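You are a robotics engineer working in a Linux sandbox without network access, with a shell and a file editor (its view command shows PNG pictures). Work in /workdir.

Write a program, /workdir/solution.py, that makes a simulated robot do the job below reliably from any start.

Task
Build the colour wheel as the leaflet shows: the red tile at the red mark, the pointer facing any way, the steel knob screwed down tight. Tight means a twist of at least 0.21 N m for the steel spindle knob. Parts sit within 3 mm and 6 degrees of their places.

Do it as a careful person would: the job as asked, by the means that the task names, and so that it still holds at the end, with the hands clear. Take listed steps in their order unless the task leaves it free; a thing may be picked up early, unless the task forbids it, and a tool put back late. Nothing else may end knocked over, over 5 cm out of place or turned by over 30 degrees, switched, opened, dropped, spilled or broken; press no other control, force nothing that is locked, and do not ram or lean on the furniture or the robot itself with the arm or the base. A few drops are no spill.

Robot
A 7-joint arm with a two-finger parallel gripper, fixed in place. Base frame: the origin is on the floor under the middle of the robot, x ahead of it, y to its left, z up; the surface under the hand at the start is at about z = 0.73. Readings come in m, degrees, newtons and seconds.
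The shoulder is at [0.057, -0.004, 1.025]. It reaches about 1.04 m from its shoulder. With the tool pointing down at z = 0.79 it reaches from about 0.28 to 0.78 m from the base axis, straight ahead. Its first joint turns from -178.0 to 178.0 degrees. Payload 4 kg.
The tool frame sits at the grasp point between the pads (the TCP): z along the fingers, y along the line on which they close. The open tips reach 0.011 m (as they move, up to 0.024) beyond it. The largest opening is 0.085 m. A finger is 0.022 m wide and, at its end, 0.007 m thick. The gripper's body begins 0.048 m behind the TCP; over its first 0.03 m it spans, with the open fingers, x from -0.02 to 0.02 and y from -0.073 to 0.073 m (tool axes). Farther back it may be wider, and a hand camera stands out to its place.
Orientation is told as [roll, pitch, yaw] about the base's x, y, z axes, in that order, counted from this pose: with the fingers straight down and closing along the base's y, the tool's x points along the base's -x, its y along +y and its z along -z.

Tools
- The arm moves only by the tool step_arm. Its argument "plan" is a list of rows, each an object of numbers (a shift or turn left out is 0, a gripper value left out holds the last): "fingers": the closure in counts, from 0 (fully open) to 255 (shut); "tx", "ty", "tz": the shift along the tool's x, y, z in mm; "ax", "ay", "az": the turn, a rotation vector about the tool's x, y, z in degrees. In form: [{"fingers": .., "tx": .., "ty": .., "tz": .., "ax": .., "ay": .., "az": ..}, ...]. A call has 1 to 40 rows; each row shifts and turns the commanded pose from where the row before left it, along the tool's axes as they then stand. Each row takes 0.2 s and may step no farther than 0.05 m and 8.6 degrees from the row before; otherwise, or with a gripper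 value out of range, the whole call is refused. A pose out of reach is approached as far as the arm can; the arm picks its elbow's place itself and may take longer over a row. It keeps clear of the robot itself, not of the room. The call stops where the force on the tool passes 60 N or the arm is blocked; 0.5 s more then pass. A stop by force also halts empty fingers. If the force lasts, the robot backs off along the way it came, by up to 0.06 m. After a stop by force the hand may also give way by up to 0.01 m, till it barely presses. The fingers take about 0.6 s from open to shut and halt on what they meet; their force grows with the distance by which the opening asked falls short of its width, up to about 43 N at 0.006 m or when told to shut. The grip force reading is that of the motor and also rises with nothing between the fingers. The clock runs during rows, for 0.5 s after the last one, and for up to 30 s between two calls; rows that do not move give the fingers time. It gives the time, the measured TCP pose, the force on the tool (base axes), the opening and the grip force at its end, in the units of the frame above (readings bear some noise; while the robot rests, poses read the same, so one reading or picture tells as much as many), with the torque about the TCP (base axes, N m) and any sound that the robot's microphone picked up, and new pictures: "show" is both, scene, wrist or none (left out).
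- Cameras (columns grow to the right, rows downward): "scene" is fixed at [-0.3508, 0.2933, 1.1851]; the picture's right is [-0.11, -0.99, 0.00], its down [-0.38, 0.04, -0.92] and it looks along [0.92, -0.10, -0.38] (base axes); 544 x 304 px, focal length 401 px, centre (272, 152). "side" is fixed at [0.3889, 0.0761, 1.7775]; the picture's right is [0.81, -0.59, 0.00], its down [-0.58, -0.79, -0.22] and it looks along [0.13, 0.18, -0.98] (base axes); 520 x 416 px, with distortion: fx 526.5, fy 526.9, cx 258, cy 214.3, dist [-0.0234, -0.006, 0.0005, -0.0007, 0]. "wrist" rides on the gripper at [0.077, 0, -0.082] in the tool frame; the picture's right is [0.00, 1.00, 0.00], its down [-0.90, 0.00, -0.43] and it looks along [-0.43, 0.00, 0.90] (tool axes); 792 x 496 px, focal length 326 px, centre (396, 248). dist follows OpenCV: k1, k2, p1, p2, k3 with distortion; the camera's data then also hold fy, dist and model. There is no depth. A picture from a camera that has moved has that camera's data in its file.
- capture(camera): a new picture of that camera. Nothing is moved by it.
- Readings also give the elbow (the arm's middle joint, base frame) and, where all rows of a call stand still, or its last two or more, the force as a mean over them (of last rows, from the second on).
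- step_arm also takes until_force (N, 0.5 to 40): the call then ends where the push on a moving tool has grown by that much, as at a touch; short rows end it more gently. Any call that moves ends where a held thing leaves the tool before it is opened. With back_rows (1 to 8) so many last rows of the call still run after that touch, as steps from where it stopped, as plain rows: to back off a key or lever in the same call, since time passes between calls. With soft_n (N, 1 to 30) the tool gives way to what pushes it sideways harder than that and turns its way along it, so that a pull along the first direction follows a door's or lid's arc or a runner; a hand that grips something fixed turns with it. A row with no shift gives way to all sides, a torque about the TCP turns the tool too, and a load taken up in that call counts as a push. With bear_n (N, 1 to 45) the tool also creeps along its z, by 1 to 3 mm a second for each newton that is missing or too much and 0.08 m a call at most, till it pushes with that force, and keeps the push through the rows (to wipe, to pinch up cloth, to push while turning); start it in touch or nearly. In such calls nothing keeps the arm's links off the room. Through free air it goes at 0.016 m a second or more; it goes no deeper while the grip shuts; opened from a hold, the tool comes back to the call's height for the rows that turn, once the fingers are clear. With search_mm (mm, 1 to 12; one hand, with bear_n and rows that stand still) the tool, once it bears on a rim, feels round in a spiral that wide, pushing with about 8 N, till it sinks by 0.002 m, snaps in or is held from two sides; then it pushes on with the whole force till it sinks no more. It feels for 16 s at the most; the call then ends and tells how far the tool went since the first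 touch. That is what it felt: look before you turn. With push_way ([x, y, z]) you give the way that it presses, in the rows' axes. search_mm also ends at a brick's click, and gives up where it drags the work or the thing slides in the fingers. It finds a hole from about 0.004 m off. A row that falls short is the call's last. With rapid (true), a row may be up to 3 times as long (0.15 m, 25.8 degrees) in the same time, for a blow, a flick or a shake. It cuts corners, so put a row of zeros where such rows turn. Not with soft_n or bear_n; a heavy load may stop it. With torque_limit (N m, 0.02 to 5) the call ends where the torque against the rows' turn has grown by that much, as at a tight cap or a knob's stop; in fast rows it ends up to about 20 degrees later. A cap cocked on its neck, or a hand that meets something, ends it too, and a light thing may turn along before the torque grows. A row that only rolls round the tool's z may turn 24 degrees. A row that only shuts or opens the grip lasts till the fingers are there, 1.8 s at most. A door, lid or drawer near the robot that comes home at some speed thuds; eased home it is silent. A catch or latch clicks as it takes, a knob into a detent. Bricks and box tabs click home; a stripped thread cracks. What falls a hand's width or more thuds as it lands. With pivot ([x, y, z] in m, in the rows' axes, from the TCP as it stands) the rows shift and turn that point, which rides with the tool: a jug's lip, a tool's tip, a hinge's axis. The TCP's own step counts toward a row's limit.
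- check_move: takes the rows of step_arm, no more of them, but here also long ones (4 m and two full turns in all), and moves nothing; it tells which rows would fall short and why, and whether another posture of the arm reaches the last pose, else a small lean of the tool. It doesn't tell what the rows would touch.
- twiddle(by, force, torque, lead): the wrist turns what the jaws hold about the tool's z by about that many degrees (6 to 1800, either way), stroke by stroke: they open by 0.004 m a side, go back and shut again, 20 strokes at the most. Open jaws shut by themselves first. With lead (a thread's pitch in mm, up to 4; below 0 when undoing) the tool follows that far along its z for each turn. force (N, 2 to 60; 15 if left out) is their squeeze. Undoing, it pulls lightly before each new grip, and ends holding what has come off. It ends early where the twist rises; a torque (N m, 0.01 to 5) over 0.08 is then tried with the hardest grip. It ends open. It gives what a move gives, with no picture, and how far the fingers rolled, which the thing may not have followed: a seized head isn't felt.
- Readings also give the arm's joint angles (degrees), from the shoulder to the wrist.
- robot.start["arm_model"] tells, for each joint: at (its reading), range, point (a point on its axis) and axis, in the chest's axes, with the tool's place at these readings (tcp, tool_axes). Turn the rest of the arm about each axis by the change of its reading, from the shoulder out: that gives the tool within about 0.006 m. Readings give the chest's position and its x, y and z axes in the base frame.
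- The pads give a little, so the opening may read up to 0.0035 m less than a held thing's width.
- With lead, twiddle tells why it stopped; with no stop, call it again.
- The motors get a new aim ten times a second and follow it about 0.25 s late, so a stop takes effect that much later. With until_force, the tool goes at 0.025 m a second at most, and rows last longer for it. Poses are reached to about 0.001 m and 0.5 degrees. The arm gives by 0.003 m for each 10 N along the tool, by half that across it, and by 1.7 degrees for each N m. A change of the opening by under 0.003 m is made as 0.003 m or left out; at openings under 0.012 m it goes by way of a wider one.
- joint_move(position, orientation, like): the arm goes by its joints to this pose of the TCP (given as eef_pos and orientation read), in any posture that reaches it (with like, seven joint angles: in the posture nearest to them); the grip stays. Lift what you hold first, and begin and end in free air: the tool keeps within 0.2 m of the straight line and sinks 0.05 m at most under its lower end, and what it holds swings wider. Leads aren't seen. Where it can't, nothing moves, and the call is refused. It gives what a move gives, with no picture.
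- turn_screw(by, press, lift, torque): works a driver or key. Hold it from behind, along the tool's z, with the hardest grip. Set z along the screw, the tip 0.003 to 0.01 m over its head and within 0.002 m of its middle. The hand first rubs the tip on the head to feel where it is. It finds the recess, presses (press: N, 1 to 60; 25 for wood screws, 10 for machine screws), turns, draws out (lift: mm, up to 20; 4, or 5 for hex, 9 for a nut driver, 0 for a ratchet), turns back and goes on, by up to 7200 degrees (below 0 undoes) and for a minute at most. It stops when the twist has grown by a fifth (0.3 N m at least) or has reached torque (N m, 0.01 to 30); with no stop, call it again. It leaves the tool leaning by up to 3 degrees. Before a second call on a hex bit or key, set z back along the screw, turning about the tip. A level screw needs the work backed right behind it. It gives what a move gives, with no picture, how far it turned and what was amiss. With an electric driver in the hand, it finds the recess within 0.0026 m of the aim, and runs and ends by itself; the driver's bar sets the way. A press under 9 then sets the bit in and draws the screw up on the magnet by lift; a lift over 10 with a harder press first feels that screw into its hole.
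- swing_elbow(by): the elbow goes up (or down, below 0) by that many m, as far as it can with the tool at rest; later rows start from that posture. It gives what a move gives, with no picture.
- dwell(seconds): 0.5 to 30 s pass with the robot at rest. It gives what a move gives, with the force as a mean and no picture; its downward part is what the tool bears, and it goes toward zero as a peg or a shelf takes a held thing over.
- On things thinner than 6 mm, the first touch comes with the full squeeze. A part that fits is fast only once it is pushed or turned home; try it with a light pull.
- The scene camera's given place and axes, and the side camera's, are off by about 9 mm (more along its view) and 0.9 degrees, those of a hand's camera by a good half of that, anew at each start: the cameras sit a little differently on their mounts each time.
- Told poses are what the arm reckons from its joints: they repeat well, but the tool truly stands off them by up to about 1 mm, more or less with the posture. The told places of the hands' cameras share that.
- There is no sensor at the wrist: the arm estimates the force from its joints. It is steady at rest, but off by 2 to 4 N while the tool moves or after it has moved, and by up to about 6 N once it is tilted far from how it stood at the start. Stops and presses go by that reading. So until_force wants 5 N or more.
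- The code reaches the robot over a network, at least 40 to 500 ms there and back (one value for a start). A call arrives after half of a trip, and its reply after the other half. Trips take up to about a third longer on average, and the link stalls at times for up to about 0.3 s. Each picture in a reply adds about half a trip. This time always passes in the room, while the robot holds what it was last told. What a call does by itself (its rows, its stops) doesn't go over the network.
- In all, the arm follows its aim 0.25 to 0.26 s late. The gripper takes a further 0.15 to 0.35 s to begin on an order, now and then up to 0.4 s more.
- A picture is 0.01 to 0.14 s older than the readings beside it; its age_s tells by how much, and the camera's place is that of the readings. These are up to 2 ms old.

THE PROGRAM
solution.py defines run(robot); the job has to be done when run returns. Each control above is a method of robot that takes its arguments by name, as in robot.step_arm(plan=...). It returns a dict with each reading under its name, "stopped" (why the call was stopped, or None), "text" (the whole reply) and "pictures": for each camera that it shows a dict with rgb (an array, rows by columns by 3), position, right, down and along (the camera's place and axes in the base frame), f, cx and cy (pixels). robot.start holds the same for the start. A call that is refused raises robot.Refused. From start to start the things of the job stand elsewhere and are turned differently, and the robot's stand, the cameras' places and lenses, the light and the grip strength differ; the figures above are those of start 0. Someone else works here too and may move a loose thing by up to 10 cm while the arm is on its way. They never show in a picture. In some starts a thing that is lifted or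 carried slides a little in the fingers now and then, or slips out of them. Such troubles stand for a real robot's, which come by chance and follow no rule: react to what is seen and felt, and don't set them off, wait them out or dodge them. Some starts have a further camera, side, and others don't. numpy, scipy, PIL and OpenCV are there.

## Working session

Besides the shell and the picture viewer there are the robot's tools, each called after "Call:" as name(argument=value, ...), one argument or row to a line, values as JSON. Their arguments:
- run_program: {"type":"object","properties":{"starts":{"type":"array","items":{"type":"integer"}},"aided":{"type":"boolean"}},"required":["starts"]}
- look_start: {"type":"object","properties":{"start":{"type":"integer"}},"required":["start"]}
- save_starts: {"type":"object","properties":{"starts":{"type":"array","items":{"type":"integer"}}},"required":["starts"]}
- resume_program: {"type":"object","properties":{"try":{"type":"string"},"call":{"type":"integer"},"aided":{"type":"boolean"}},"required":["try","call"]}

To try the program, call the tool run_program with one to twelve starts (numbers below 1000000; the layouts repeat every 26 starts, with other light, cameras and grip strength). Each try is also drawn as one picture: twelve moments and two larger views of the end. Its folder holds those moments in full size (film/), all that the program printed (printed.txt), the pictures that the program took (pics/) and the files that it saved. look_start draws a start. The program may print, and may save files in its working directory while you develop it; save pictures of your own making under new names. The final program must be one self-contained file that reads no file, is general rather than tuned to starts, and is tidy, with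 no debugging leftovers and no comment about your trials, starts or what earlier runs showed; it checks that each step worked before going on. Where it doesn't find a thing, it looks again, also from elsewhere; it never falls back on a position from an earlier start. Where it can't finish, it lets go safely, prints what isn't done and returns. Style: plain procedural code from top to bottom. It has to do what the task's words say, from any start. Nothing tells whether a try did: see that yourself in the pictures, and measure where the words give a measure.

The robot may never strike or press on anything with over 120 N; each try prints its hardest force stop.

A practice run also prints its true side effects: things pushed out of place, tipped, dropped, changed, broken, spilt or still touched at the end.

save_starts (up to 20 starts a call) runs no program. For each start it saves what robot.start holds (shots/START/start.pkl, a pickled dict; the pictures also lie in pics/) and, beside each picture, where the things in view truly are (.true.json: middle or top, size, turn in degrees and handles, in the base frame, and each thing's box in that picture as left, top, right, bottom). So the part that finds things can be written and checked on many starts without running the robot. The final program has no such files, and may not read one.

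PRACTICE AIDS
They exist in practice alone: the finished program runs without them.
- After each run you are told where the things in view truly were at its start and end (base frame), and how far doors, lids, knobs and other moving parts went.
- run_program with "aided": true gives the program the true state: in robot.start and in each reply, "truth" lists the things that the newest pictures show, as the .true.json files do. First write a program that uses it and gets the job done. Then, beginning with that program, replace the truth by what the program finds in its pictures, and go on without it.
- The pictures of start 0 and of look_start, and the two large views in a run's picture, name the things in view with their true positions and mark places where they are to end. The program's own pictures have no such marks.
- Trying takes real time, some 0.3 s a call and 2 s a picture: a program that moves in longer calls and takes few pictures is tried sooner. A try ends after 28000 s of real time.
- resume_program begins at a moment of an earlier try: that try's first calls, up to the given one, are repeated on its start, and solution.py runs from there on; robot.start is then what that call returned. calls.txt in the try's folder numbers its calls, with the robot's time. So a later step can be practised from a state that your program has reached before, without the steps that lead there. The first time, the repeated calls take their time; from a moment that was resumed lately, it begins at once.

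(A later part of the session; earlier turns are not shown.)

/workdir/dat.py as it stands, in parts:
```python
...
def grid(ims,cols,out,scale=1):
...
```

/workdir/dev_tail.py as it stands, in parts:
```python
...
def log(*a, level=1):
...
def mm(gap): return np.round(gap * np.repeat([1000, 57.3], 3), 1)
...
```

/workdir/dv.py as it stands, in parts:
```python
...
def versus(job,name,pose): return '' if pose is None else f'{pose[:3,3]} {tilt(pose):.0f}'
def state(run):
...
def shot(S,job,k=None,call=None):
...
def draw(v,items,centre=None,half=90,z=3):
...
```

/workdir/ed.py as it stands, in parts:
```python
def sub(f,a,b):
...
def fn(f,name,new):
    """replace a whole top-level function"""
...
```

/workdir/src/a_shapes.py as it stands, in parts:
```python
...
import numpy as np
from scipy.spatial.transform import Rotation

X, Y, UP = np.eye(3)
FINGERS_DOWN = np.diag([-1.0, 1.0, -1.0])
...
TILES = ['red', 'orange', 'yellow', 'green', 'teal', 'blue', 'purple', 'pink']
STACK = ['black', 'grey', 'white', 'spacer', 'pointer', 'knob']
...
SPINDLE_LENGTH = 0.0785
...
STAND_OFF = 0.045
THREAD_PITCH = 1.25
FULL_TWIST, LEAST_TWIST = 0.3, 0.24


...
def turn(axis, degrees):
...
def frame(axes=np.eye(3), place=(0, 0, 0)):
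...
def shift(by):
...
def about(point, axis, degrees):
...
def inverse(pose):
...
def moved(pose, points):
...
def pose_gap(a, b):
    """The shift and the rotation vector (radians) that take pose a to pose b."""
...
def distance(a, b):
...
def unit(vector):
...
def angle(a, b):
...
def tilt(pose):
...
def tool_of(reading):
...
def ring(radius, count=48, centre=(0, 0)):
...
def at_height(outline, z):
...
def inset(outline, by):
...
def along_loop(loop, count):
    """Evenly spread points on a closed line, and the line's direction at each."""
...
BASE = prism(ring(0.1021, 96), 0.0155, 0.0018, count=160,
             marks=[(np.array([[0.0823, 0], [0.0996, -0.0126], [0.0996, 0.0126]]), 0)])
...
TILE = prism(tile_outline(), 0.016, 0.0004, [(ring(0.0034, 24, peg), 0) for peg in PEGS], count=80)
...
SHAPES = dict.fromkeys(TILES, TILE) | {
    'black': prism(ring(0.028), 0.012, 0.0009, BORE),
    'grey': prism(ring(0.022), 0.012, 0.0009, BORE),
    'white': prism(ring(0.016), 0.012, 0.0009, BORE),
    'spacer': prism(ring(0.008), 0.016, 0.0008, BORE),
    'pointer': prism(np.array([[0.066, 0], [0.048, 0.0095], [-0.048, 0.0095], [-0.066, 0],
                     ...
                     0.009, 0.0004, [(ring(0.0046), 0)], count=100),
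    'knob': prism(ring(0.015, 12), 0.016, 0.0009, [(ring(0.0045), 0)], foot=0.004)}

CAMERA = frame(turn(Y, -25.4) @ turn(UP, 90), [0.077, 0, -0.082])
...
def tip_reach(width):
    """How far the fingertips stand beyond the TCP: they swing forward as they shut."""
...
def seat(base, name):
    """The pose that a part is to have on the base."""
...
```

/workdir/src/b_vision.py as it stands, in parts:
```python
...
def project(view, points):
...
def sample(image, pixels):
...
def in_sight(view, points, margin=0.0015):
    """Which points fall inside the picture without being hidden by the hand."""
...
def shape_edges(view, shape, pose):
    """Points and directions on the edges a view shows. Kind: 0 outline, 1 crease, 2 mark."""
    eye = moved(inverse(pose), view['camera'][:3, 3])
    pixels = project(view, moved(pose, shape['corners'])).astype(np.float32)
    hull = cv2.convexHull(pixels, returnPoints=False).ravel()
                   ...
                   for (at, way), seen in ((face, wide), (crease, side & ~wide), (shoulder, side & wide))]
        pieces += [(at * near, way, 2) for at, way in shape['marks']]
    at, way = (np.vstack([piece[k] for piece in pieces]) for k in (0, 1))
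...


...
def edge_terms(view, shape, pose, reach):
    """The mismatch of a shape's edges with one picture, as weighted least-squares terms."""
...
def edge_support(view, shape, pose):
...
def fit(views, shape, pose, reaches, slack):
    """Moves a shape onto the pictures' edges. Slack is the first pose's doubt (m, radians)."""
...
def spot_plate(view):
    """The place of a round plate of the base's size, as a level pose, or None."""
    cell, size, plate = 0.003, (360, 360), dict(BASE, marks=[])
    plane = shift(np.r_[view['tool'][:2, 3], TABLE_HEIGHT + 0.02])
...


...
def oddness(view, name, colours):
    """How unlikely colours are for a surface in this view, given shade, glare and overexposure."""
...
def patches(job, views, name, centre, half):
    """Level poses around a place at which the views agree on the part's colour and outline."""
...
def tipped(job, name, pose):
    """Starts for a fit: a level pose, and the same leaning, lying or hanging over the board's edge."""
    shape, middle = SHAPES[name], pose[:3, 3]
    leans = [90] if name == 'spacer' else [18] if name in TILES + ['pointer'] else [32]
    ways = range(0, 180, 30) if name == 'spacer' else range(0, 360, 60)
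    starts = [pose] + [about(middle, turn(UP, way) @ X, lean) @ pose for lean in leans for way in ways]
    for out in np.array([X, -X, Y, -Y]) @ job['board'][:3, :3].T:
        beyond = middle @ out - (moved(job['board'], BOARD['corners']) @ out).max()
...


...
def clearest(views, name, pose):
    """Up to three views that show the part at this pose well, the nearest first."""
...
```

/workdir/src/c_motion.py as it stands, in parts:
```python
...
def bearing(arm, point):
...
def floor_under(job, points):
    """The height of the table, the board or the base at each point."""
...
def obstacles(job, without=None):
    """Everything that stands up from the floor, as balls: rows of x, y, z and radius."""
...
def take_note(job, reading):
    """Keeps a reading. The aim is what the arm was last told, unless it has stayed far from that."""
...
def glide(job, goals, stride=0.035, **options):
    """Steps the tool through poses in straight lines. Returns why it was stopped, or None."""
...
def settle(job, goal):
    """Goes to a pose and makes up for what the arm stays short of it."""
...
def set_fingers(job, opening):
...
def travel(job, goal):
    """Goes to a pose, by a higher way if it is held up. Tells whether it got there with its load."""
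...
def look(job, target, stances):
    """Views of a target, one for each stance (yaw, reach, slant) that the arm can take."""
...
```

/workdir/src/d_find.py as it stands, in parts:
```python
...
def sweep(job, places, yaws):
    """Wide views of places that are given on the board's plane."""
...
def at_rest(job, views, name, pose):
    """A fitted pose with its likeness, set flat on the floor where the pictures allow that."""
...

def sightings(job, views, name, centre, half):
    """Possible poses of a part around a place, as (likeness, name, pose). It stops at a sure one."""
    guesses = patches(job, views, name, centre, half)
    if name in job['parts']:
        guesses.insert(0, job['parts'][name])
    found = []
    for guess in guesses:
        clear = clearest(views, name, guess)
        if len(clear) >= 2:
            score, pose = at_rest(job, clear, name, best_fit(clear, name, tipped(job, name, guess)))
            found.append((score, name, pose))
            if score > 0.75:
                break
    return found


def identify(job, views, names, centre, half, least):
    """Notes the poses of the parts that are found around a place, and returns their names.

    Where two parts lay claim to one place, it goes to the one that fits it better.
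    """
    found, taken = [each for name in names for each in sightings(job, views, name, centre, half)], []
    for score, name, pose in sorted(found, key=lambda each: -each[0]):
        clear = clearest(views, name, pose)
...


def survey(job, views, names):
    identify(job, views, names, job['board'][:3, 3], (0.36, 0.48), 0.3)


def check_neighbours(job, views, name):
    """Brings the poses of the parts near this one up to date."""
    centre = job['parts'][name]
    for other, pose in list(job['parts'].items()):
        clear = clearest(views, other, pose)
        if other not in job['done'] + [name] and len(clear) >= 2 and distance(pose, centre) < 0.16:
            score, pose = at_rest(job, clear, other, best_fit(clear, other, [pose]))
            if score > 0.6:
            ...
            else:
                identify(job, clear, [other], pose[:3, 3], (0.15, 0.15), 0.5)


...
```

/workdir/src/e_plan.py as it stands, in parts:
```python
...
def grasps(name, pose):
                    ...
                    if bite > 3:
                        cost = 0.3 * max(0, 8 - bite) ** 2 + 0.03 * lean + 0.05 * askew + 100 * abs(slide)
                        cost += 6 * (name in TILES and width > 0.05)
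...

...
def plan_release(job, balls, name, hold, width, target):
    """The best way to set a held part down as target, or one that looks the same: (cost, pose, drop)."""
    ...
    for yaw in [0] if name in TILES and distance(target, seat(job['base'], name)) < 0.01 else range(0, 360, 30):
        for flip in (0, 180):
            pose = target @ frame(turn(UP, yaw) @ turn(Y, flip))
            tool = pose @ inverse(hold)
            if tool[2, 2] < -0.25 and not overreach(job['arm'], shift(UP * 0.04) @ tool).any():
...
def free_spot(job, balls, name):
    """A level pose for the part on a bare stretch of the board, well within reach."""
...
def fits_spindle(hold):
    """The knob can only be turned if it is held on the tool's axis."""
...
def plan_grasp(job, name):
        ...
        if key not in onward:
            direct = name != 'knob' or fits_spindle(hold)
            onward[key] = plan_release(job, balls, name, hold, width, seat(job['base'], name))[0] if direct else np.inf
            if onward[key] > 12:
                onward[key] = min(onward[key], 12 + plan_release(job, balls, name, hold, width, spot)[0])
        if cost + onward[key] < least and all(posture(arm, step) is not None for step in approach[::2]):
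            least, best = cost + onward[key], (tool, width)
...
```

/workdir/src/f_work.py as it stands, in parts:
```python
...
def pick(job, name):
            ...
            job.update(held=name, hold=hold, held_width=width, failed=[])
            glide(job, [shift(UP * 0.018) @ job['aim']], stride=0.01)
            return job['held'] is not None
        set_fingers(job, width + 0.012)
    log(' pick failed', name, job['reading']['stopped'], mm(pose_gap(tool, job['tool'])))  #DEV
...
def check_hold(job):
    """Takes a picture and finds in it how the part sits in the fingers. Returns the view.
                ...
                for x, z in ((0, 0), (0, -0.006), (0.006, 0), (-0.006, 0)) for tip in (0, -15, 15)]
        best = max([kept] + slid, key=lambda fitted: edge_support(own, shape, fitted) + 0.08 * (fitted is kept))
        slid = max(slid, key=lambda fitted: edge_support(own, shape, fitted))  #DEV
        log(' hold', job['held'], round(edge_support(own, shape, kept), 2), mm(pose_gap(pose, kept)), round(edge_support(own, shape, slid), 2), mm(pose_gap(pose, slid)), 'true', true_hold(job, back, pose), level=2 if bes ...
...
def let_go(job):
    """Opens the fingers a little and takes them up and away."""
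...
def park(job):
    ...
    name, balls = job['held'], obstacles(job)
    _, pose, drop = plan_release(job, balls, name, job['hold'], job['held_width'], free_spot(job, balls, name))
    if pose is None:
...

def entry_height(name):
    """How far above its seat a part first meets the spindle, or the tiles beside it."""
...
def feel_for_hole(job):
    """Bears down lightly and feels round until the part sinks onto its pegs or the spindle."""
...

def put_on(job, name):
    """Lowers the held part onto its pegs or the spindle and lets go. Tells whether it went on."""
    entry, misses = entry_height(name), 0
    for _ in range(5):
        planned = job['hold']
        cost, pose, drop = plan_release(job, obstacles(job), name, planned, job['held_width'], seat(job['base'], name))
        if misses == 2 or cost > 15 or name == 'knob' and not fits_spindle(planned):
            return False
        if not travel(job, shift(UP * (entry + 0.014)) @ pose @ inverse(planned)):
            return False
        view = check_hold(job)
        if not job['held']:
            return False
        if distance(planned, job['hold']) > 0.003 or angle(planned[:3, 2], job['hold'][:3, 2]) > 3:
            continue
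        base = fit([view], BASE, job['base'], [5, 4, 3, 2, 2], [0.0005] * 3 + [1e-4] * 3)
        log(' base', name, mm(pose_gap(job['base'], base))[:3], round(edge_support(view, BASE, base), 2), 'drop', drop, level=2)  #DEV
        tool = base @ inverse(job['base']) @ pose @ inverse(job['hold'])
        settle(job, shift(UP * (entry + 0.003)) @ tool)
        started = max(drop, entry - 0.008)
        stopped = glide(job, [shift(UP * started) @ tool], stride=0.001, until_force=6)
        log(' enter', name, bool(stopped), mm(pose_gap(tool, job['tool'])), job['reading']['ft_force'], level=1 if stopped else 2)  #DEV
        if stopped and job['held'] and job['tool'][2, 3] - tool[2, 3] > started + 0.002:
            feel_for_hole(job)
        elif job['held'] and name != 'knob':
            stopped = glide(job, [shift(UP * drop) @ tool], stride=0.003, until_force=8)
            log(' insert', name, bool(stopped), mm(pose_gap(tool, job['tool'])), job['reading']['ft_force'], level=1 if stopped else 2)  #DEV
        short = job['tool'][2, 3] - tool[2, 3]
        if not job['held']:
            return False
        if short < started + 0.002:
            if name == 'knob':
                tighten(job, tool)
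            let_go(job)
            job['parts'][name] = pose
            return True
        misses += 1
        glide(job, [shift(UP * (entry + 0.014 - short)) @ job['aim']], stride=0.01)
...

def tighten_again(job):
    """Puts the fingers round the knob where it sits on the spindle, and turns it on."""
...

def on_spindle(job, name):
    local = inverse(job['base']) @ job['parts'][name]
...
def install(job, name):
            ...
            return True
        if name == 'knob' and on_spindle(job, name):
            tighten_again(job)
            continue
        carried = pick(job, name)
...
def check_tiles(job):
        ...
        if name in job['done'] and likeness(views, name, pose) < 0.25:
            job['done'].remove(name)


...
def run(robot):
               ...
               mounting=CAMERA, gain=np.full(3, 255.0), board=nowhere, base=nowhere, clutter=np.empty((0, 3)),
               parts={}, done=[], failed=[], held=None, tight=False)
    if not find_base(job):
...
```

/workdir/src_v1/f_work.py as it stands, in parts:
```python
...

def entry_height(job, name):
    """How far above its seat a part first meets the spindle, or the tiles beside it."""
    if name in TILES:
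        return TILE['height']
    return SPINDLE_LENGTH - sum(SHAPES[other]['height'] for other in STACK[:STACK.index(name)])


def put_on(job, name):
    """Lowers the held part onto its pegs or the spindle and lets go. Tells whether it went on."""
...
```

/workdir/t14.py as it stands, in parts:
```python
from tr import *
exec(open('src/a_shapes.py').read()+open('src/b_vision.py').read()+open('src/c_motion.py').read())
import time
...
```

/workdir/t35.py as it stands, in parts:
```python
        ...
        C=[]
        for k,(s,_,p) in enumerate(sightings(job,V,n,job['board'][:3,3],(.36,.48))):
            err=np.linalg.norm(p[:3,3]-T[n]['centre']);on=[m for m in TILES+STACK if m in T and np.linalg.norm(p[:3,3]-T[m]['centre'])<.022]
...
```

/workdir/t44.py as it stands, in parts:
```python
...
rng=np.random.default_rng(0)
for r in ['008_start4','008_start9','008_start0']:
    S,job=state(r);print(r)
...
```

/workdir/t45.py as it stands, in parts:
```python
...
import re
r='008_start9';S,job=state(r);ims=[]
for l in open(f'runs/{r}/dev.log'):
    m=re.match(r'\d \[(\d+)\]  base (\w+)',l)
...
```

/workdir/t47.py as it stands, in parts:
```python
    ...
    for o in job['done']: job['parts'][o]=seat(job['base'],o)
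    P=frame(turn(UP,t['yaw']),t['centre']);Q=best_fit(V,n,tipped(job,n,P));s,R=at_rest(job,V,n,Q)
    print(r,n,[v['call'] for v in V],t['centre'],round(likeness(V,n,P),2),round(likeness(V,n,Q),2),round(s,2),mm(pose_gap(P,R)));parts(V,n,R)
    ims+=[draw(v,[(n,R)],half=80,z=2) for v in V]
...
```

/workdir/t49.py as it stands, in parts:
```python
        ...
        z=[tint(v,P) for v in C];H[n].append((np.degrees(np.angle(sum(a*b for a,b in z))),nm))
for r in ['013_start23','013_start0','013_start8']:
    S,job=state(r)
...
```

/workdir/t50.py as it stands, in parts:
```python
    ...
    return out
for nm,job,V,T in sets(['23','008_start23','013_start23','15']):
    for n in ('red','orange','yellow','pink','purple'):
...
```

View /workdir/v/a.png

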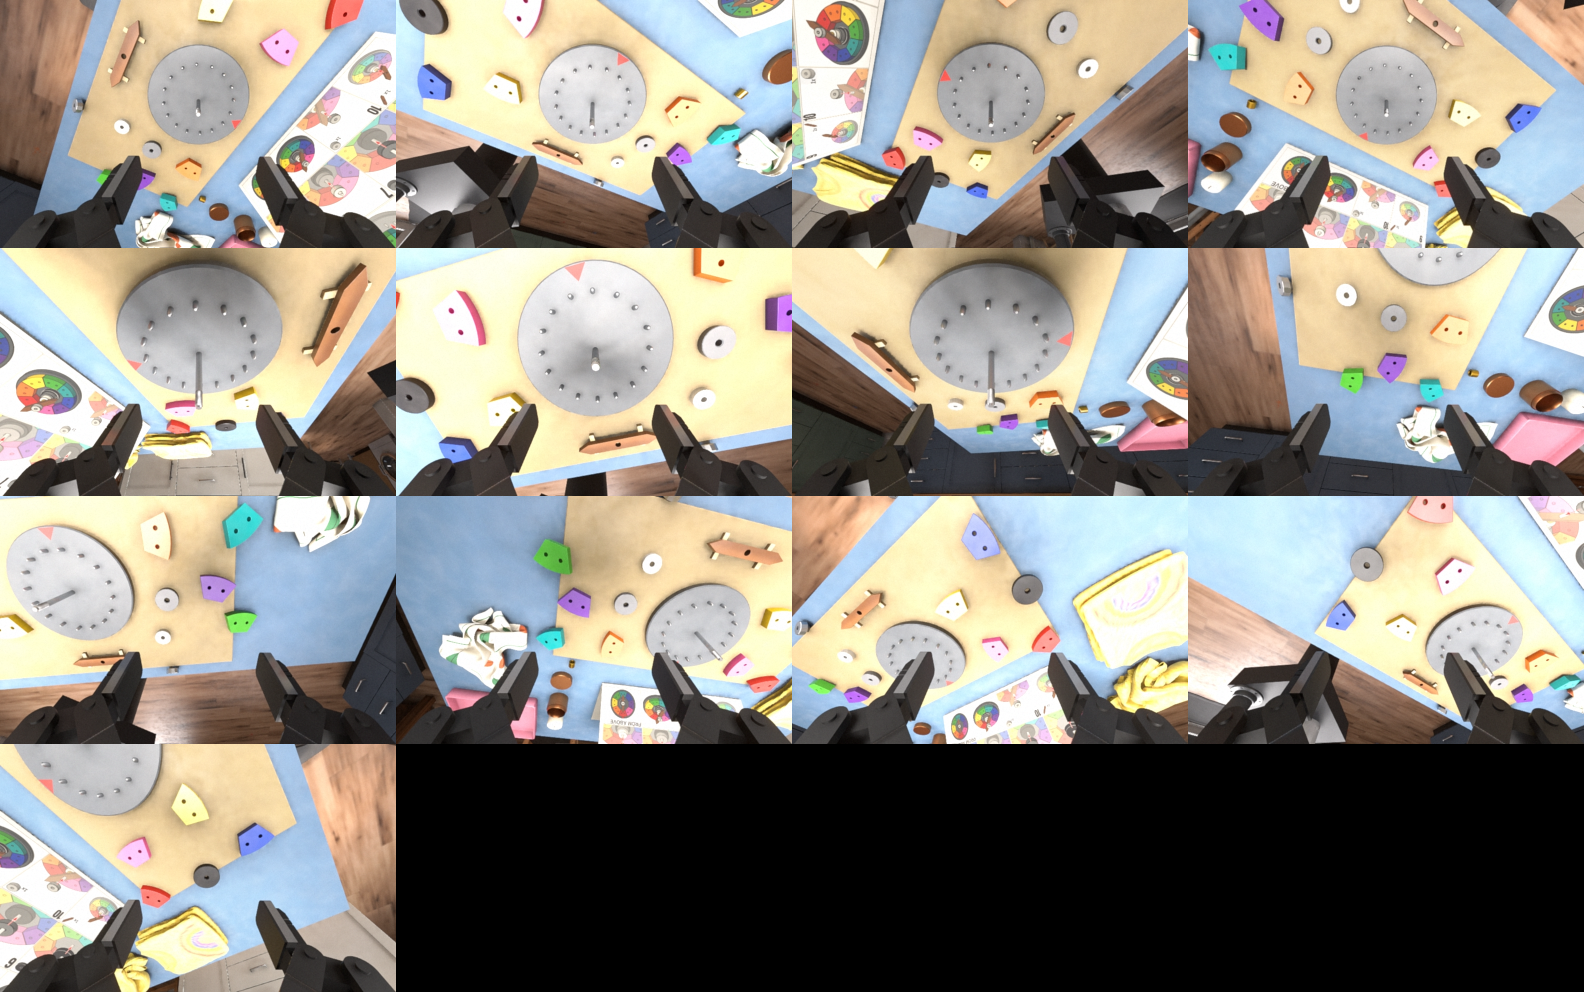

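```bash
cd /workdir; cat > t51.py <<'E'
from dv import *
ims=[]
for r,c in [('013_start0',419),('013_start0',421),('013_start23',709),('013_start23',711)]+[(r,int([l for l in open(f'runs/{r}/dev.log') if 'hold spacer' in l][0].split('[')[1].split(']')[0])) for r in ('013_start8','013_start19','008_start4','008_start9')]:
    S,job=state(r);v=shot(S,job,call=c);t=v['truth']['spacer'];P=shift(t['centre'])
    P=fit([v],SHAPES['spacer'],P,[5,4,3,2,2],[.001,.001,.0003,.001,.001,.001])
    print(r,c,t['tilt'],edge_support(v,SHAPES['spacer'],P),angle(v['tool'][:3,2],-UP))
    ims.append(draw(v,[('spacer',P)],half=62,z=3))
grid(ims,4,'v/a.png')
E
python t51.py
```

```text
013_start0 419 1 0.6412232540113169 63.000400178725904
013_start0 421 13 0.7956804084577596 50.40115507521794
013_start23 709 178 0.778942065264721 63.20017632553281
013_start23 711 163 0.5545233325362968 44.89999999999999
013_start8 381 0 0.7419268208867986 0.49999853782689374
013_start19 434 180 0.7612567432792287 72.10138110611604
008_start4 391 0 0.8731404066906348 0.3162276215222343
008_start9 364 0 0.4321401582751202 9.204847917334709
```

View /workdir/v/a.png

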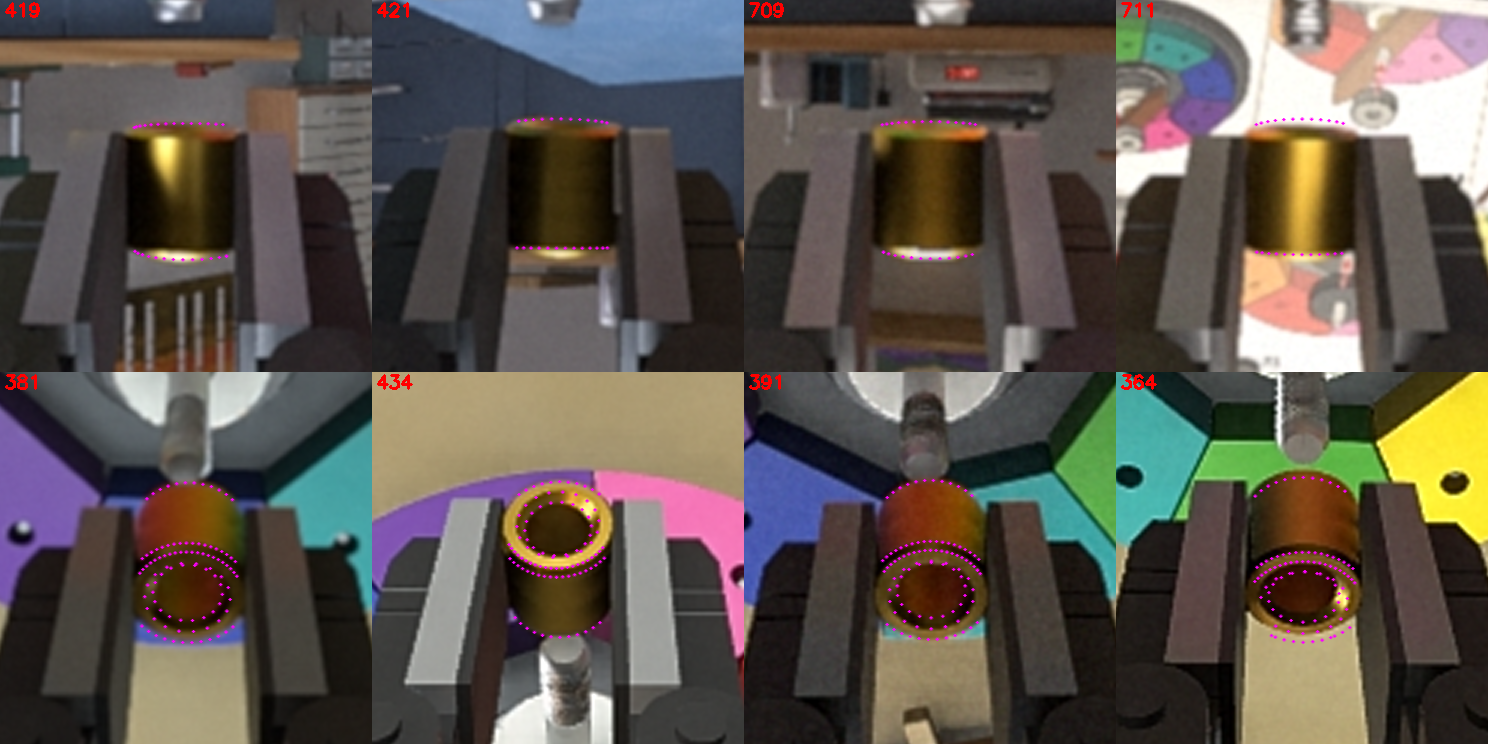

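```bash
cd /workdir; cat > solution.py <<'E'
def run(robot):
    def p(t,r):
        x=[l for l in r['text'].split('\n') if l.split(':')[0] not in ('eef_pos','orientation','ft_force','wrist_torque','width','finger_force','joint angles','elbow','chest position','chest axes') and 'png' not in l]
        k=[(q['centre'],q['tilt'],q['yaw']) for q in r.get('truth') or [] if 'knob' in q['name']]
        print(t,r['eef_pos'],r['orientation'],r['ft_force'],r['width'],' | '.join(x)[:260],k)
    p('s',robot.start)
    for k in range(4):
        p('t',robot.twiddle(by=[100,100,200,400][k],force=15,torque=0.3,lead=1.25))
        p('  pic',robot.step_arm(plan=[{}],show='wrist'))
E
sed -n '440,445p' runs/013_start8/calls.txt
```

```text
440 1361.7 s step_arm
441 1362.7 s step_arm
442 1365.7 s step_arm
443 1396.5 s twiddle
444 1397.7 s step_arm
445 1406.3 s step_arm
```

Call:
resume_program(
  try="013_start8",
  call=442,
  aided=true,
)

```text
start 8: the program ran to its end; ended at 1424 s after 8 calls; force stops 0; side effects: wheel nut is still touched; picture: runs/014_start8/film.png
truly, at the start (base frame, m): red wheel tile middle [0.417, 0.511, 0.747], turned -76.0 degrees; orange wheel tile middle [0.742, 0.261, 0.747], turned 162.0 degrees; yellow wheel tile middle [0.417, 0.389, 0.747], turned 47.0 degrees; green wheel tile middle [0.612, -0.036, 0.747], turned 171.0 degrees; teal wheel tile middle [0.85, 0.175, 0.745], turned -175.0 degrees; blue wheel tile middle [0.257, 0.405, 0.747], turned 36.0 degrees; purple wheel tile middle [0.728, 0.081, 0.747], turned -64.0 degrees; pink wheel tile middle [0.491, 0.463, 0.747], turned -138.0 degrees; black tone disc middle [0.357, 0.449, 0.745], turned -45.0 degrees; grey tone disc middle [0.412, 0.144, 0.743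], turned 35.0 degrees; white tone disc middle [0.379, 0.325, 0.745], turned 19.0 degrees; brass spacer middle [0.679, 0.145, 0.747], turned -116.0 degrees; wooden pointer middle [0.44, 0.185, 0.75], turned -45.0 degrees; steel spindle knob middle [0.499, 0.052, 0.74], turned 171.0 degrees; colour wheel base middle [0.551, 0.297, 0.786], turned -45.0 degrees; colour wheel board middle [0.53, 0.276, 0.738], turned -45.0 degrees
truly, at the end (base frame, m): red wheel tile middle [0.599, 0.346, 0.763], turned -45.0 degrees; orange wheel tile middle [0.619, 0.298, 0.763], turned -90.0 degrees; yellow wheel tile middle [0.599, 0.249, 0.763], turned -135.0 degrees; green wheel tile middle [0.552, 0.23, 0.763], turned -180.0 degrees; teal wheel tile middle [0.504, 0.249, 0.763], turned 136.0 degrees; blue wheel tile middle [0.484, 0.297, 0.763], turned 91.0 degrees; purple wheel tile middle [0.504, 0.346, 0.763], turned 45.0 degrees; pink wheel tile middle [0.551, 0.366, 0.763], turned 0.0 degrees; black tone disc middle [0.551, 0.298, 0.761], turned -39.0 degrees; grey tone disc middle [0.551, 0.297, 0.773], turned -60.0 degrees; white tone disc middle [0.551, 0.297, 0.785], turned -102.0 degrees; brass spacer middle [0.551, 0.298, 0.799], turned -100.0 degrees; wooden pointer middle [0.551, 0.298, 0.811], turned 75.0 degrees; steel spindle knob middle [0.551, 0.297, 0.831], turned -113.0 degrees; colour wheel base middle [0.551, 0.297, 0.786], turned -45.0 degrees; colour wheel board middle [0.53, 0.276, 0.738], turned -45.0 degrees
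s [0.5516, 0.2957, 0.8583] [0.0, -3.1, 90.2] [0.3, 1.5, -0.1] 0.0292 t: 1365.7 | joints allow a turn about the tool's z of: [90.0, -340.0] [([0.551, 0.296, 0.835], 2, 119.0)]
t [0.5504, 0.2947, 0.8579] [2.2, -2.5, 49.9] [1.1, -0.6, -0.5] 0.0444 t: 1380.0 | mean force: [1.14, -0.44, -0.35] | fingers rolled: 100.0 | strokes: 2 [([0.551, 0.297, 0.831], 0, 20.0)]
  pic [0.5504, 0.2947, 0.8579] [2.2, -2.5, 49.9] [1.1, -0.6, -0.5] 0.0444 t: 1380.8 | mean force: [1.15, -0.7, -0.5] | joints allow a turn about the tool's z of: [50.0, -360.0] [([0.551, 0.297, 0.831], 0, 20.0)]
t [0.5515, 0.2954, 0.8583] [0.4, -3.2, 69.9] [1.9, 0.6, 0.9] 0.0444 t: 1402.5 | mean force: [1.65, 0.76, 0.74] | fingers rolled: 100.0 | strokes: 3 [([0.552, 0.297, 0.831], 0, -80.0)]
  pic [0.5516, 0.2954, 0.8584] [0.4, -3.2, 69.9] [2.0, 0.7, 0.9] 0.0444 t: 1403.3 | mean force: [1.97, 0.67, 0.88] | joints allow a turn about the tool's z of: [70.0, -350.0] [([0.552, 0.297, 0.831], 0, -80.0)]
t [0.5512, 0.294, 0.8628] [2.5, -2.2, 41.0] [0.8, 0.1, -0.2] 0.0 t: 1420.0 | mean force: [1.41, -0.28, 0.93] | fingers rolled: 21.0 | strokes: 1 | stopped: the grip shut on nothing [([0.551, 0.297, 0.831], 0, -113.0)]
  pic [0.5513, 0.294, 0.8628] [2.4, -2.2, 41.0] [1.0, 0.0, -0.2] 0.0 t: 1420.8 | mean force: [0.86, 0.07, -0.09] | joints allow a turn about the tool's z of: [40.0, -360.0] [([0.551, 0.297, 0.831], 0, -113.0)]
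t [0.5513, 0.294, 0.8628] [2.4, -2.2, 41.0] [0.9, 0.0, -0.2] 0.0 t: 1423.0 | mean force: [0.97, 0.07, -0.2] | fingers rolled: 0.0 | strokes: 0 | stopped: the jaws are shut, and hold nothing [([0.551, 0.297, 0.831], 0, -113.0)]
  pic [0.5513, 0.294, 0.8628] [2.4, -2.2, 41.0] [0.9, 0.0, -0.2] 0.0 t: 1423.8 | mean force: [0.98, 0.09, -0.22] | joints allow a turn about the tool's z of: [40.0, -360.0] [([0.551, 0.297, 0.831], 0, -113.0)]
```

```bash
cd /workdir; rm -rf src_v2; cp -r src src_v2; python - <<'E'
from ed import *
# ---- shapes
fn('a','prism','''
def prism(outline, height, bevel, marks=(), count=64, foot=0, foot_marks=None):
    """A flat convex body about its middle, whose lowest stretch may be a narrower foot.

    Marks are holes or print, each an outline and its depth; both faces have them unless there is a foot.
    """
    top, edge = height / 2, along_loop(outline, count)[0]
    face, crease, shoulder = (at_height(inset(outline, bevel * k), top - bevel * (1 - k)) for k in (1, 0.5, 0))
    corners = np.vstack([face, shoulder])
    return dict(outline=outline, height=height, bevel=bevel, count=count, foot=foot,
                radius=np.linalg.norm(outline, axis=1).max(),
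                corners=np.vstack([corners, corners * [1, 1, -1] + UP * foot, at_height(outline * 0.53, -top)]),
                skin=np.vstack([at_height(edge, top), at_height(edge, -top), at_height(edge[::2] * 0.55, top)]),
                rims=[along_loop(loop, count) for loop in (face, crease, shoulder)],
                marks=[[along_loop(at_height(mark, top - depth), 18) for mark, depth in side]
                       for side in (marks, foot_marks or marks)])
''')
sub('a',"""    'knob': prism(ring(0.015, 12), 0.016, 0.0009, [(ring(0.0045), 0)], foot=0.004)}""",
"""    'knob': prism(ring(0.015, 12), 0.016, 0.0009, [(ring(0.0045), 0)],
                  foot=0.006, foot_marks=[(ring(0.008), 0), (ring(0.0058), 0)])}""")
sub('a',"THREAD_PITCH = 1.25\n","THREAD_PITCH = 1.25\nTHREAD_TRAVEL = 0.0076\n")
sub('a',"from scipy.spatial.transform import Rotation","from scipy.optimize import linear_sum_assignment\nfrom scipy.spatial.transform import Rotation")
# ---- vision
sub('b',"for at, way in shape['marks']]","for at, way in shape['marks'][int(eye[2] < 0)]]")
sub('b',"dict(BASE, marks=[])","dict(BASE, marks=[[], []])")
fn('b','likeness','''
def face_colour(view, name, pose):
    """The colour of the face that a part shows and how mottled it is, or None if it is out of sight."""
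    shape, eye = SHAPES[name], unit(moved(inverse(pose), view['camera'][:3, 3]))
    face = 0 if name == 'spacer' else np.clip(2.5 * eye[2], -1, 1) * shape['height'] / 2
    spots = at_height(along_loop(shape['outline'] * 0.72, 24)[0], face)
    spots = spots[in_sight(view, moved(pose, spots))]
    if len(spots) < 6:
        return None
    colours, ramps = sample(view['image'], project(view, moved(pose, spots)))[:, 0], at_height(spots[:, :2], 1)
    shading = ramps @ np.linalg.lstsq(ramps, colours, rcond=None)[0]
    return np.median(colours, 0), np.median(np.linalg.norm(colours - shading, axis=1)) * (name != 'spacer')


def likeness(views, name, pose):
    """From 0 to 1: how well the pictures bear out the part's edges, holes and plain colour at a pose."""
    shape, scores, shares = SHAPES[name], [], []
    kin = [name] + [other for other in TILES if other != name and name in TILES]
    for view in views:
        own = fit([view], shape, pose, [2, 2], [0.0003] * 3 + [1e-4] * 3)
        terms, face = edge_terms(view, shape, own, 2), face_colour(view, name, own)
        if terms and face and terms['share'] > 0.3:
            edges, holes = terms['support'], terms['support'][terms['kind'] == 2]
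            odd = [min(30, oddness(view, other, face[0])) for other in kin]
            scores.append([edges.mean(), holes.mean() if len(holes) else 0.8 * edges.mean(), face[1]] + odd)
            shares.append(terms['share'])
    if len(scores) < np.clip(len(views), 1, 2):
        return 0.0
    edges, holes, mottle, *odd = np.average(scores, 0, shares)
    doubt = max(0, odd[0] - 6) / 40 + (odd[0] - min(odd)) / 15 + max(0, mottle - 9) / 35
    return (0.7 * edges + 0.3 * holes) * np.exp(-doubt)
''')
sub('b','''    """Starts for a fit: a level pose, and the same leaning, lying or hanging over the board's edge."""
    shape, middle = SHAPES[name], pose[:3, 3]
    leans = [90] if name == 'spacer' else [18] if name in TILES + ['pointer'] else [32]
    ways = range(0, 180, 30) if name == 'spacer' else range(0, 360, 60)
    starts = [pose] + [about(middle, turn(UP, way) @ X, lean) @ pose for lean in leans for way in ways]
''','''    """Starts for a fit: a pose, and the same leaning or hanging over the board's edge."""
    shape, middle, lean = SHAPES[name], pose[:3, 3], 18 if name in TILES + ['pointer'] else 32
    starts = [pose] + [about(middle, turn(UP, way) @ X, lean) @ pose for way in range(0, 360, 60)]
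''')
fn('b','best_fit','''
def upended(job, name, pose):
    """Starts for a fit in which the part stands on its rim or lies face down, as it may after a fall."""
    spins = (0, 68, 180, -68) if name in TILES else (15,) if name == 'knob' else (0,)
    heading = np.degrees(np.arctan2(pose[1, 0], pose[0, 0]))
    turns = [turn(UP, heading + yaw) @ turn(X, 90) @ turn(UP, spin)
             for spin in spins for yaw in range(0, 360 if name == 'knob' else 180, 30)]
    turns += [turn(X, 180)] * (name == 'knob')
    floor = floor_under(job, pose[None, :3, 3])[0]
    return [frame(axes, np.r_[pose[:2, 3], floor - (SHAPES[name]['corners'] @ axes[2]).min()]) for axes in turns]


def best_fit(views, name, starts, tipping=0.2):
    shape, slack = SHAPES[name], [0.004] * 3 + [tipping, tipping, 0.2]
    rough = [fit(views, shape, start, [10, 8, 6, 4, 3], slack) for start in starts]
    rough.sort(key=lambda pose: -likeness(views, name, pose))
    fine = [fit(views, shape, pose, [6, 5, 4, 3, 3, 2, 2], slack) for pose in rough[:3]]
    return max(fine, key=lambda pose: likeness(views, name, pose))
''')
# ---- finding
fn('d','sightings','''
def sightings(job, views, name, centre, half):
    """Possible poses of a part around a place, as (likeness, pose), the best first."""
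    guesses = [job['parts'][name]] if name in job['parts'] else []
    guesses += patches(job, views, name, centre, half)
    if len(job['done']) == (TILES + STACK).index(name):
        guesses.append(seat(job['base'], name))
    taken = [pose for other, pose in job['parts'].items() if other != name and other in TILES and name in TILES]
    found = []
    for guess in guesses:
        clear = clearest(views, name, guess)
        if len(clear) < 2:
            continue
        fits = (best_fit(clear, name, [shift(UP * up) @ guess for up in (0, -0.006, 0.006)], tipping=1e-4),
                best_fit(clear, name, tipped(job, name, guess)), best_fit(clear, name, upended(job, name, guess)))
        score, pose = max((at_rest(job, clear, name, pose) for pose in fits),
                          key=lambda each: each[0] - 0.05 * (tilt(each[1]) > 3 and name != 'spacer'))
        if all(distance(pose, other) > 0.008 for other in taken):
            found.append((score, pose))
            if score > 0.72:
                break
    return sorted(found, key=lambda each: -each[0])
''')
fn('d','identify','''
def name_tiles(job, views, name, moved_far):
    """Adds what the views show of a tile's colour, and shares out the colours among the loose tiles anew."""
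    faces = [(view, face_colour(view, name, job['parts'][name])) for view in views]
    odd = np.sum([[min(30, oddness(view, other, face[0])) for other in TILES] for view, face in faces if face], 0)
    job['tints'][name] = odd if moved_far else odd + job['tints'][name]
    names = [other for other in TILES if other not in job['done']]
    tiles = [(job['parts'].pop(other), job['tints'][other]) for other in names if other in job['parts']]
    costs = [[tints[TILES.index(other)] for other in names] for _, tints in tiles]
    before = [n for n in names if any(t is job['tints'].get(n) for _, t in tiles)]  #DEV
    for tile, colour in zip(*linear_sum_assignment(costs)):
        if before[tile] != names[colour]: log(' renamed', before[tile], names[colour], np.round(costs[tile]))  #DEV
        job['parts'][names[colour]], job['tints'][names[colour]] = tiles[tile]


def identify(job, views, name, centre, half, least):
    """Notes the pose of a part if it is found around a place, and tells whether it was.

    Where another part is known to lie, the place goes to the one that fits it better.
    """
    found = sightings(job, views, name, centre, half)
    for score, pose in found:
        clear = clearest(views, name, pose)
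        rivals = [other for other, place in job['parts'].items() if other != name and distance(place, pose) < 0.008]
        if score > least and not any(
                other in job['done'] or likeness(clear, other, best_fit(clear, other, [job['parts'][other]])) > score
                for other in rivals):
            log(' seen', name, round(score, 2), versus(job, name, pose), rivals, level=1 if score < 0.55 or rivals else 2)  #DEV
            moved_far = name not in job['parts'] or distance(job['parts'][name], pose) > 0.008
            job['parts'] = {other: place for other, place in job['parts'].items() if other not in rivals}
            job['parts'][name] = pose
            if name in TILES:
                name_tiles(job, views, name, moved_far)
            return name in job['parts']
    log(' unseen', name, round(max([s for s, _ in found], default=0), 2))  #DEV
    return False
''')
fn('d','survey','''
def survey(job, views, names):
    """Looks for parts all over the board and around it; twice, as one may lose its place to another."""
    for name in names * 2:
        if name not in job['parts']:
            identify(job, views, name, job['board'][:3, 3], (0.36, 0.48), 0.3)
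''')
sub('d',"identify(job, clear, [other], pose[:3, 3], (0.15, 0.15), 0.5)","identify(job, clear, other, pose[:3, 3], (0.15, 0.15), 0.5)")
fn('d','locate','''
def stays(job, views, name):
    """Whether a part that was let go on its pegs or the spindle is seen at just the height it should have."""
    pose, shape, slack = job['parts'][name], SHAPES[name], [0.0007, 0.0007, 0.0004, 0.003, 0.003, 0.05]
    if len(views) < 2 or np.linalg.norm((pose - seat(job['base'], name))[:2, 3]) > 0.0002:
        return False
    scores = [np.mean([edge_support(view, shape, fit([view], shape, shift(UP * up) @ pose, [3, 2, 2], slack))
                       for view in views]) for up in (0, -0.007, -0.0035, 0.0035, 0.007)]
    log(' stays', name, np.round(scores, 2), versus(job, name, pose), level=2 if scores[0] > max(0.5, max(scores[1:]) + 0.1) else 1)  #DEV
    return scores[0] > max(0.42, *scores[1:])


def locate(job, name):
    """Gets a part's pose from two close views, and searches when it is gone. Returns the views, or None."""
    for attempt in range(6):
        twist = 17 * attempt
        if name in job['parts']:
            centre = job['parts'][name][:3, 3]
            views = look(job, centre, [(-45 - twist, 0.19, 30), (-315 + twist, 0.19, 30)])
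            if stays(job, views, name):
                return views
            if identify(job, views, name, centre, (0.16, 0.16), 0.52 - 0.025 * attempt):
                if np.linalg.norm(job['parts'][name][:3, 3] - centre) < 0.04:
                    check_neighbours(job, views, name)
                    return views
                continue
            job['parts'].pop(name, None)
            survey(job, look(job, centre, [(-290 + twist, 0.3, 15), (-70 - twist, 0.3, 15)]), [name])
        if name not in job['parts']:
            places = [(x, y) for x in (-0.12, 0.14) for y in (-0.27, 0, 0.27)]
            survey(job, sweep(job, places, (-50 - twist, -140 - twist)), [name])
    return None
''')
sub('d','''    for other, pose in list(job['parts'].items()):
        clear = clearest(views, other, pose)
        if other not in job['done'] + [name] and len(clear) >= 2 and distance(pose, centre) < 0.16:
''','''    for other in [other for other in job['parts'] if other not in job['done'] + [name]]:
        pose = job['parts'].get(other, centre)
        clear = clearest(views, other, pose)
        if len(clear) >= 2 and 0 < distance(pose, centre) < 0.16:
''')
# ---- planning
sub('e',"cost = 0.3 * max(0, 8 - bite) ** 2 + 0.03 * lean + 0.05 * askew + 100 * abs(slide)","""cost = 0.2 * max(0, 8 - bite) ** 2 + 0.3 * max(0, min(11, 750 * (height - foot)) - bite)
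                        cost += 0.03 * lean + 0.05 * askew + 100 * abs(slide)""")
sub('e','''        for flip in (0, 180):
            pose = target @ frame(turn(UP, yaw) @ turn(Y, flip))
''','''        for flip in [0] if name == 'knob' else [0, 180]:
            pose = about(target[:3, 3], UP, yaw) @ target @ frame(turn(Y, flip))
''')
fn('e','fits_spindle','''
def plan_rest(job, balls, name, hold, width, spot):
    """The best way to set a held part down on a spot. A knob that can't be righted goes on its side."""
    best = plan_release(job, balls, name, hold, width, spot)
    if name == 'knob' and hold[2, 2] > 0.3:
        across = unit(hold[1, :3] * [1, 1, 0])
        for up in (np.cross(across, UP), np.cross(UP, across)):
            side = frame(np.array([UP, np.cross(up, UP), up]), spot[:3, 3] + UP * 0.0065)
            cost, pose, drop = plan_release(job, balls, name, hold, width, side)
            best = min(best, (cost + 12, pose, drop), key=lambda option: option[0])
    return best
''')
sub('e','''            direct = name != 'knob' or fits_spindle(hold)
            onward[key] = plan_release(job, balls, name, hold, width, seat(job['base'], name))[0] if direct else np.inf
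            if onward[key] > 12:
                onward[key] = min(onward[key], 12 + plan_release(job, balls, name, hold, width, spot)[0])
''','''            onward[key] = plan_release(job, balls, name, hold, width, first_seat(job['base'], name))[0]
            if onward[key] > 12:
                onward[key] = min(onward[key], 12 + plan_rest(job, balls, name, hold, width, spot)[0])
''')
open('src/a_shapes.py','a').write('''def first_seat(base, name):
    """Where a part comes to rest when it is put on: the knob has yet to go down its thread."""
    return shift(UP * THREAD_TRAVEL * (name == 'knob')) @ seat(base, name)


''')
# ---- work
sub('f','''            glide(job, [shift(UP * 0.018) @ job['aim']], stride=0.01)
            return job['held'] is not None
''','''            if glide(job, [shift(UP * 0.018) @ job['aim']], stride=0.005, until_force=12):
                log(' lift stopped', name, job['reading']['stopped'])  #DEV
                let_go(job)
            return job['held'] is not None
''')
sub('f','''        best = max([kept] + slid, key=lambda fitted: edge_support(own, shape, fitted) + 0.08 * (fitted is kept))
''','''        count, costs = in_sight(own, shape_edges(own, shape, kept)[0]).sum(), np.repeat([800, 18], 3)
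        best = max([kept] + slid, key=lambda fitted: count * edge_support(own, shape, fitted)
                   - 8 * (fitted is not kept) - np.linalg.norm(pose_gap(kept, fitted) * costs))
''')
sub('f',"plan_release(job, balls, name, job['hold'], job['held_width'], free_spot(job, balls, name))","plan_rest(job, balls, name, job['hold'], job['held_width'], free_spot(job, balls, name))")
fn('f','entry_height','''
def entry_height(job, name):
    """How far above its first seat a part meets the spindle, or the tiles beside it."""
    if name in TILES:
        return TILE['height']
    tip = job['base'][2, 3] + BASE['height'] / 2 + SPINDLE_LENGTH
    return tip - first_seat(job['base'], name)[2, 3] + SHAPES[name]['height'] / 2
''')
fn('f','put_on','''
def put_on(job, name):
    """Lowers the held part onto its pegs or the spindle and lets go. Tells whether it went on."""
    entry, target, misses = entry_height(job, name), first_seat(job['base'], name), 0
    for _ in range(5):
        planned = job['hold']
        cost, pose, drop = plan_release(job, obstacles(job), name, planned, job['held_width'], target)
        if misses == 2 or cost > 15 or not travel(job, shift(UP * (entry + 0.014)) @ pose @ inverse(planned)):
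            return False
        view = check_hold(job)
        if not job['held']:
            return False
        if distance(planned, job['hold']) > 0.003 or angle(planned[:3, 2], job['hold'][:3, 2]) > 3:
            continue
        base = fit([view], BASE, job['base'], [5, 4, 3, 2, 2], [0.0005] * 3 + [1e-4] * 3)
        log(' base', name, mm(pose_gap(job['base'], base))[:3], round(edge_support(view, BASE, base), 2), 'drop', drop, level=2)  #DEV
        tool = base @ inverse(job['base']) @ pose @ inverse(job['hold'])
        settle(job, shift(UP * (entry + 0.003)) @ tool)
        started = max(drop, entry - 0.008)
        stopped = glide(job, [shift(UP * started) @ tool], stride=0.001, until_force=6)
        log(' enter', name, bool(stopped), mm(pose_gap(tool, job['tool'])), job['reading']['ft_force'], level=1 if stopped else 2)  #DEV
        if stopped and job['held'] and job['tool'][2, 3] - tool[2, 3] > started + 0.002:
            feel_for_hole(job)
        elif job['held'] and name != 'knob':
            stopped = glide(job, [shift(UP * drop) @ tool], stride=0.003, until_force=8)
            log(' insert', name, bool(stopped), mm(pose_gap(tool, job['tool'])), job['reading']['ft_force'], level=1 if stopped else 2)  #DEV
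        short = job['tool'][2, 3] - tool[2, 3]
        if not job['held']:
            return False
        if short < started + 0.002:
            let_go(job)
            job['parts'][name] = pose
            return True
        misses += 1
        glide(job, [shift(UP * (entry + 0.014 - short)) @ job['aim']], stride=0.01)
    return False
''')
fn('f','tighten_again','')
fn('f','tighten','''
def tighten(job):
    """Takes the knob on the spindle from above and turns it down its thread till it bears the twist.

    Fingers that slip before the full twist is felt get a last try with the least that will do.
    """
    seated = seat(job['base'], 'knob')
    place = seated[:3, 3] + UP * (tip_reach(0.029) - 0.001)
    axes = turn(UP, bearing(job['arm'], place) - 180) @ FINGERS_DOWN
    set_fingers(job, 0.041)
    if not travel(job, frame(axes, place + UP * 0.035)):
        return
    settle(job, frame(axes, place + UP * 0.022))
    for by, torque in [(900, FULL_TWIST)] * 4 + [(60, LEAST_TWIST)]:
        if glide(job, [frame(axes, place)], stride=0.003, until_force=8):
            break
        reading = job['robot'].twiddle(by=by, force=15, torque=torque, lead=THREAD_PITCH)
        log('twiddle', reading['stopped'], reading['fingers rolled'], mm(pose_gap(frame(axes, place), tool_of(reading))), reading['wrist_torque'])  #DEV
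        job['aim'], axes = tool_of(reading), turn(UP, reading['orientation'][2]) @ FINGERS_DOWN
        if take_note(job, reading):
            job['tight'] = 'twist' in reading['stopped']
            break
    job['parts']['knob'] = seated
    let_go(job)
''')
fn('f','on_spindle','''
def on_thread(job):
    """Whether the knob sits on the spindle, the right way up."""
    local = inverse(seat(job['base'], 'knob')) @ job['parts']['knob']
    return np.linalg.norm(local[:2, 3]) < 0.003 and abs(local[2, 3]) < THREAD_TRAVEL + 0.005 and local[2, 2] > 0.9
''')
sub('f','''        if name == 'knob' and on_spindle(job, name):
            tighten_again(job)
''','''        if name == 'knob' and on_thread(job):
            tighten(job)
''')
sub('f',"parts={}, done=[], failed=[],","parts={}, tints={}, done=[], failed=[],")
sub('f','''            job['done'].remove(name)''','''            job['done'].remove(name)
            job['parts'][name] = pose''')
E
cat t35.py
```

```text
from sets import *
for r,job,V,T in sets(sys.argv[1:]):
    t0=time.time();V=V[:14];job['parts']={}
    for n in TILES+STACK:
        if n not in T: continue
        C=[]
        for k,(s,_,p) in enumerate(sightings(job,V,n,job['board'][:3,3],(.36,.48))):
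            err=np.linalg.norm(p[:3,3]-T[n]['centre']);on=[m for m in TILES+STACK if m in T and np.linalg.norm(p[:3,3]-T[m]['centre'])<.022]
            C.append(dict(k=k,s=s,err=err,on=on,tilt=tilt(p),at=moved(inverse(job['board']),p[:3,3])))
        good=[c for c in C if c['err']<.003];bad=[c for c in C if c['err']>=.003]
        g=max(good,key=lambda c:c['s']) if good else None;b=max(bad,key=lambda c:c['s']) if bad else None
        if g is None or g['s']<.55 or b and b['s']>g['s']-.15 or g['k']>1:
            print(r,n,T[n]['tilt'],'good',g and (g['k'],round(g['s'],2)),'bad',b and (round(b['s'],2),b['on'],round(b['tilt']),b['at'].round(2)))
    print(r,'time',round(time.time()-t0))
```

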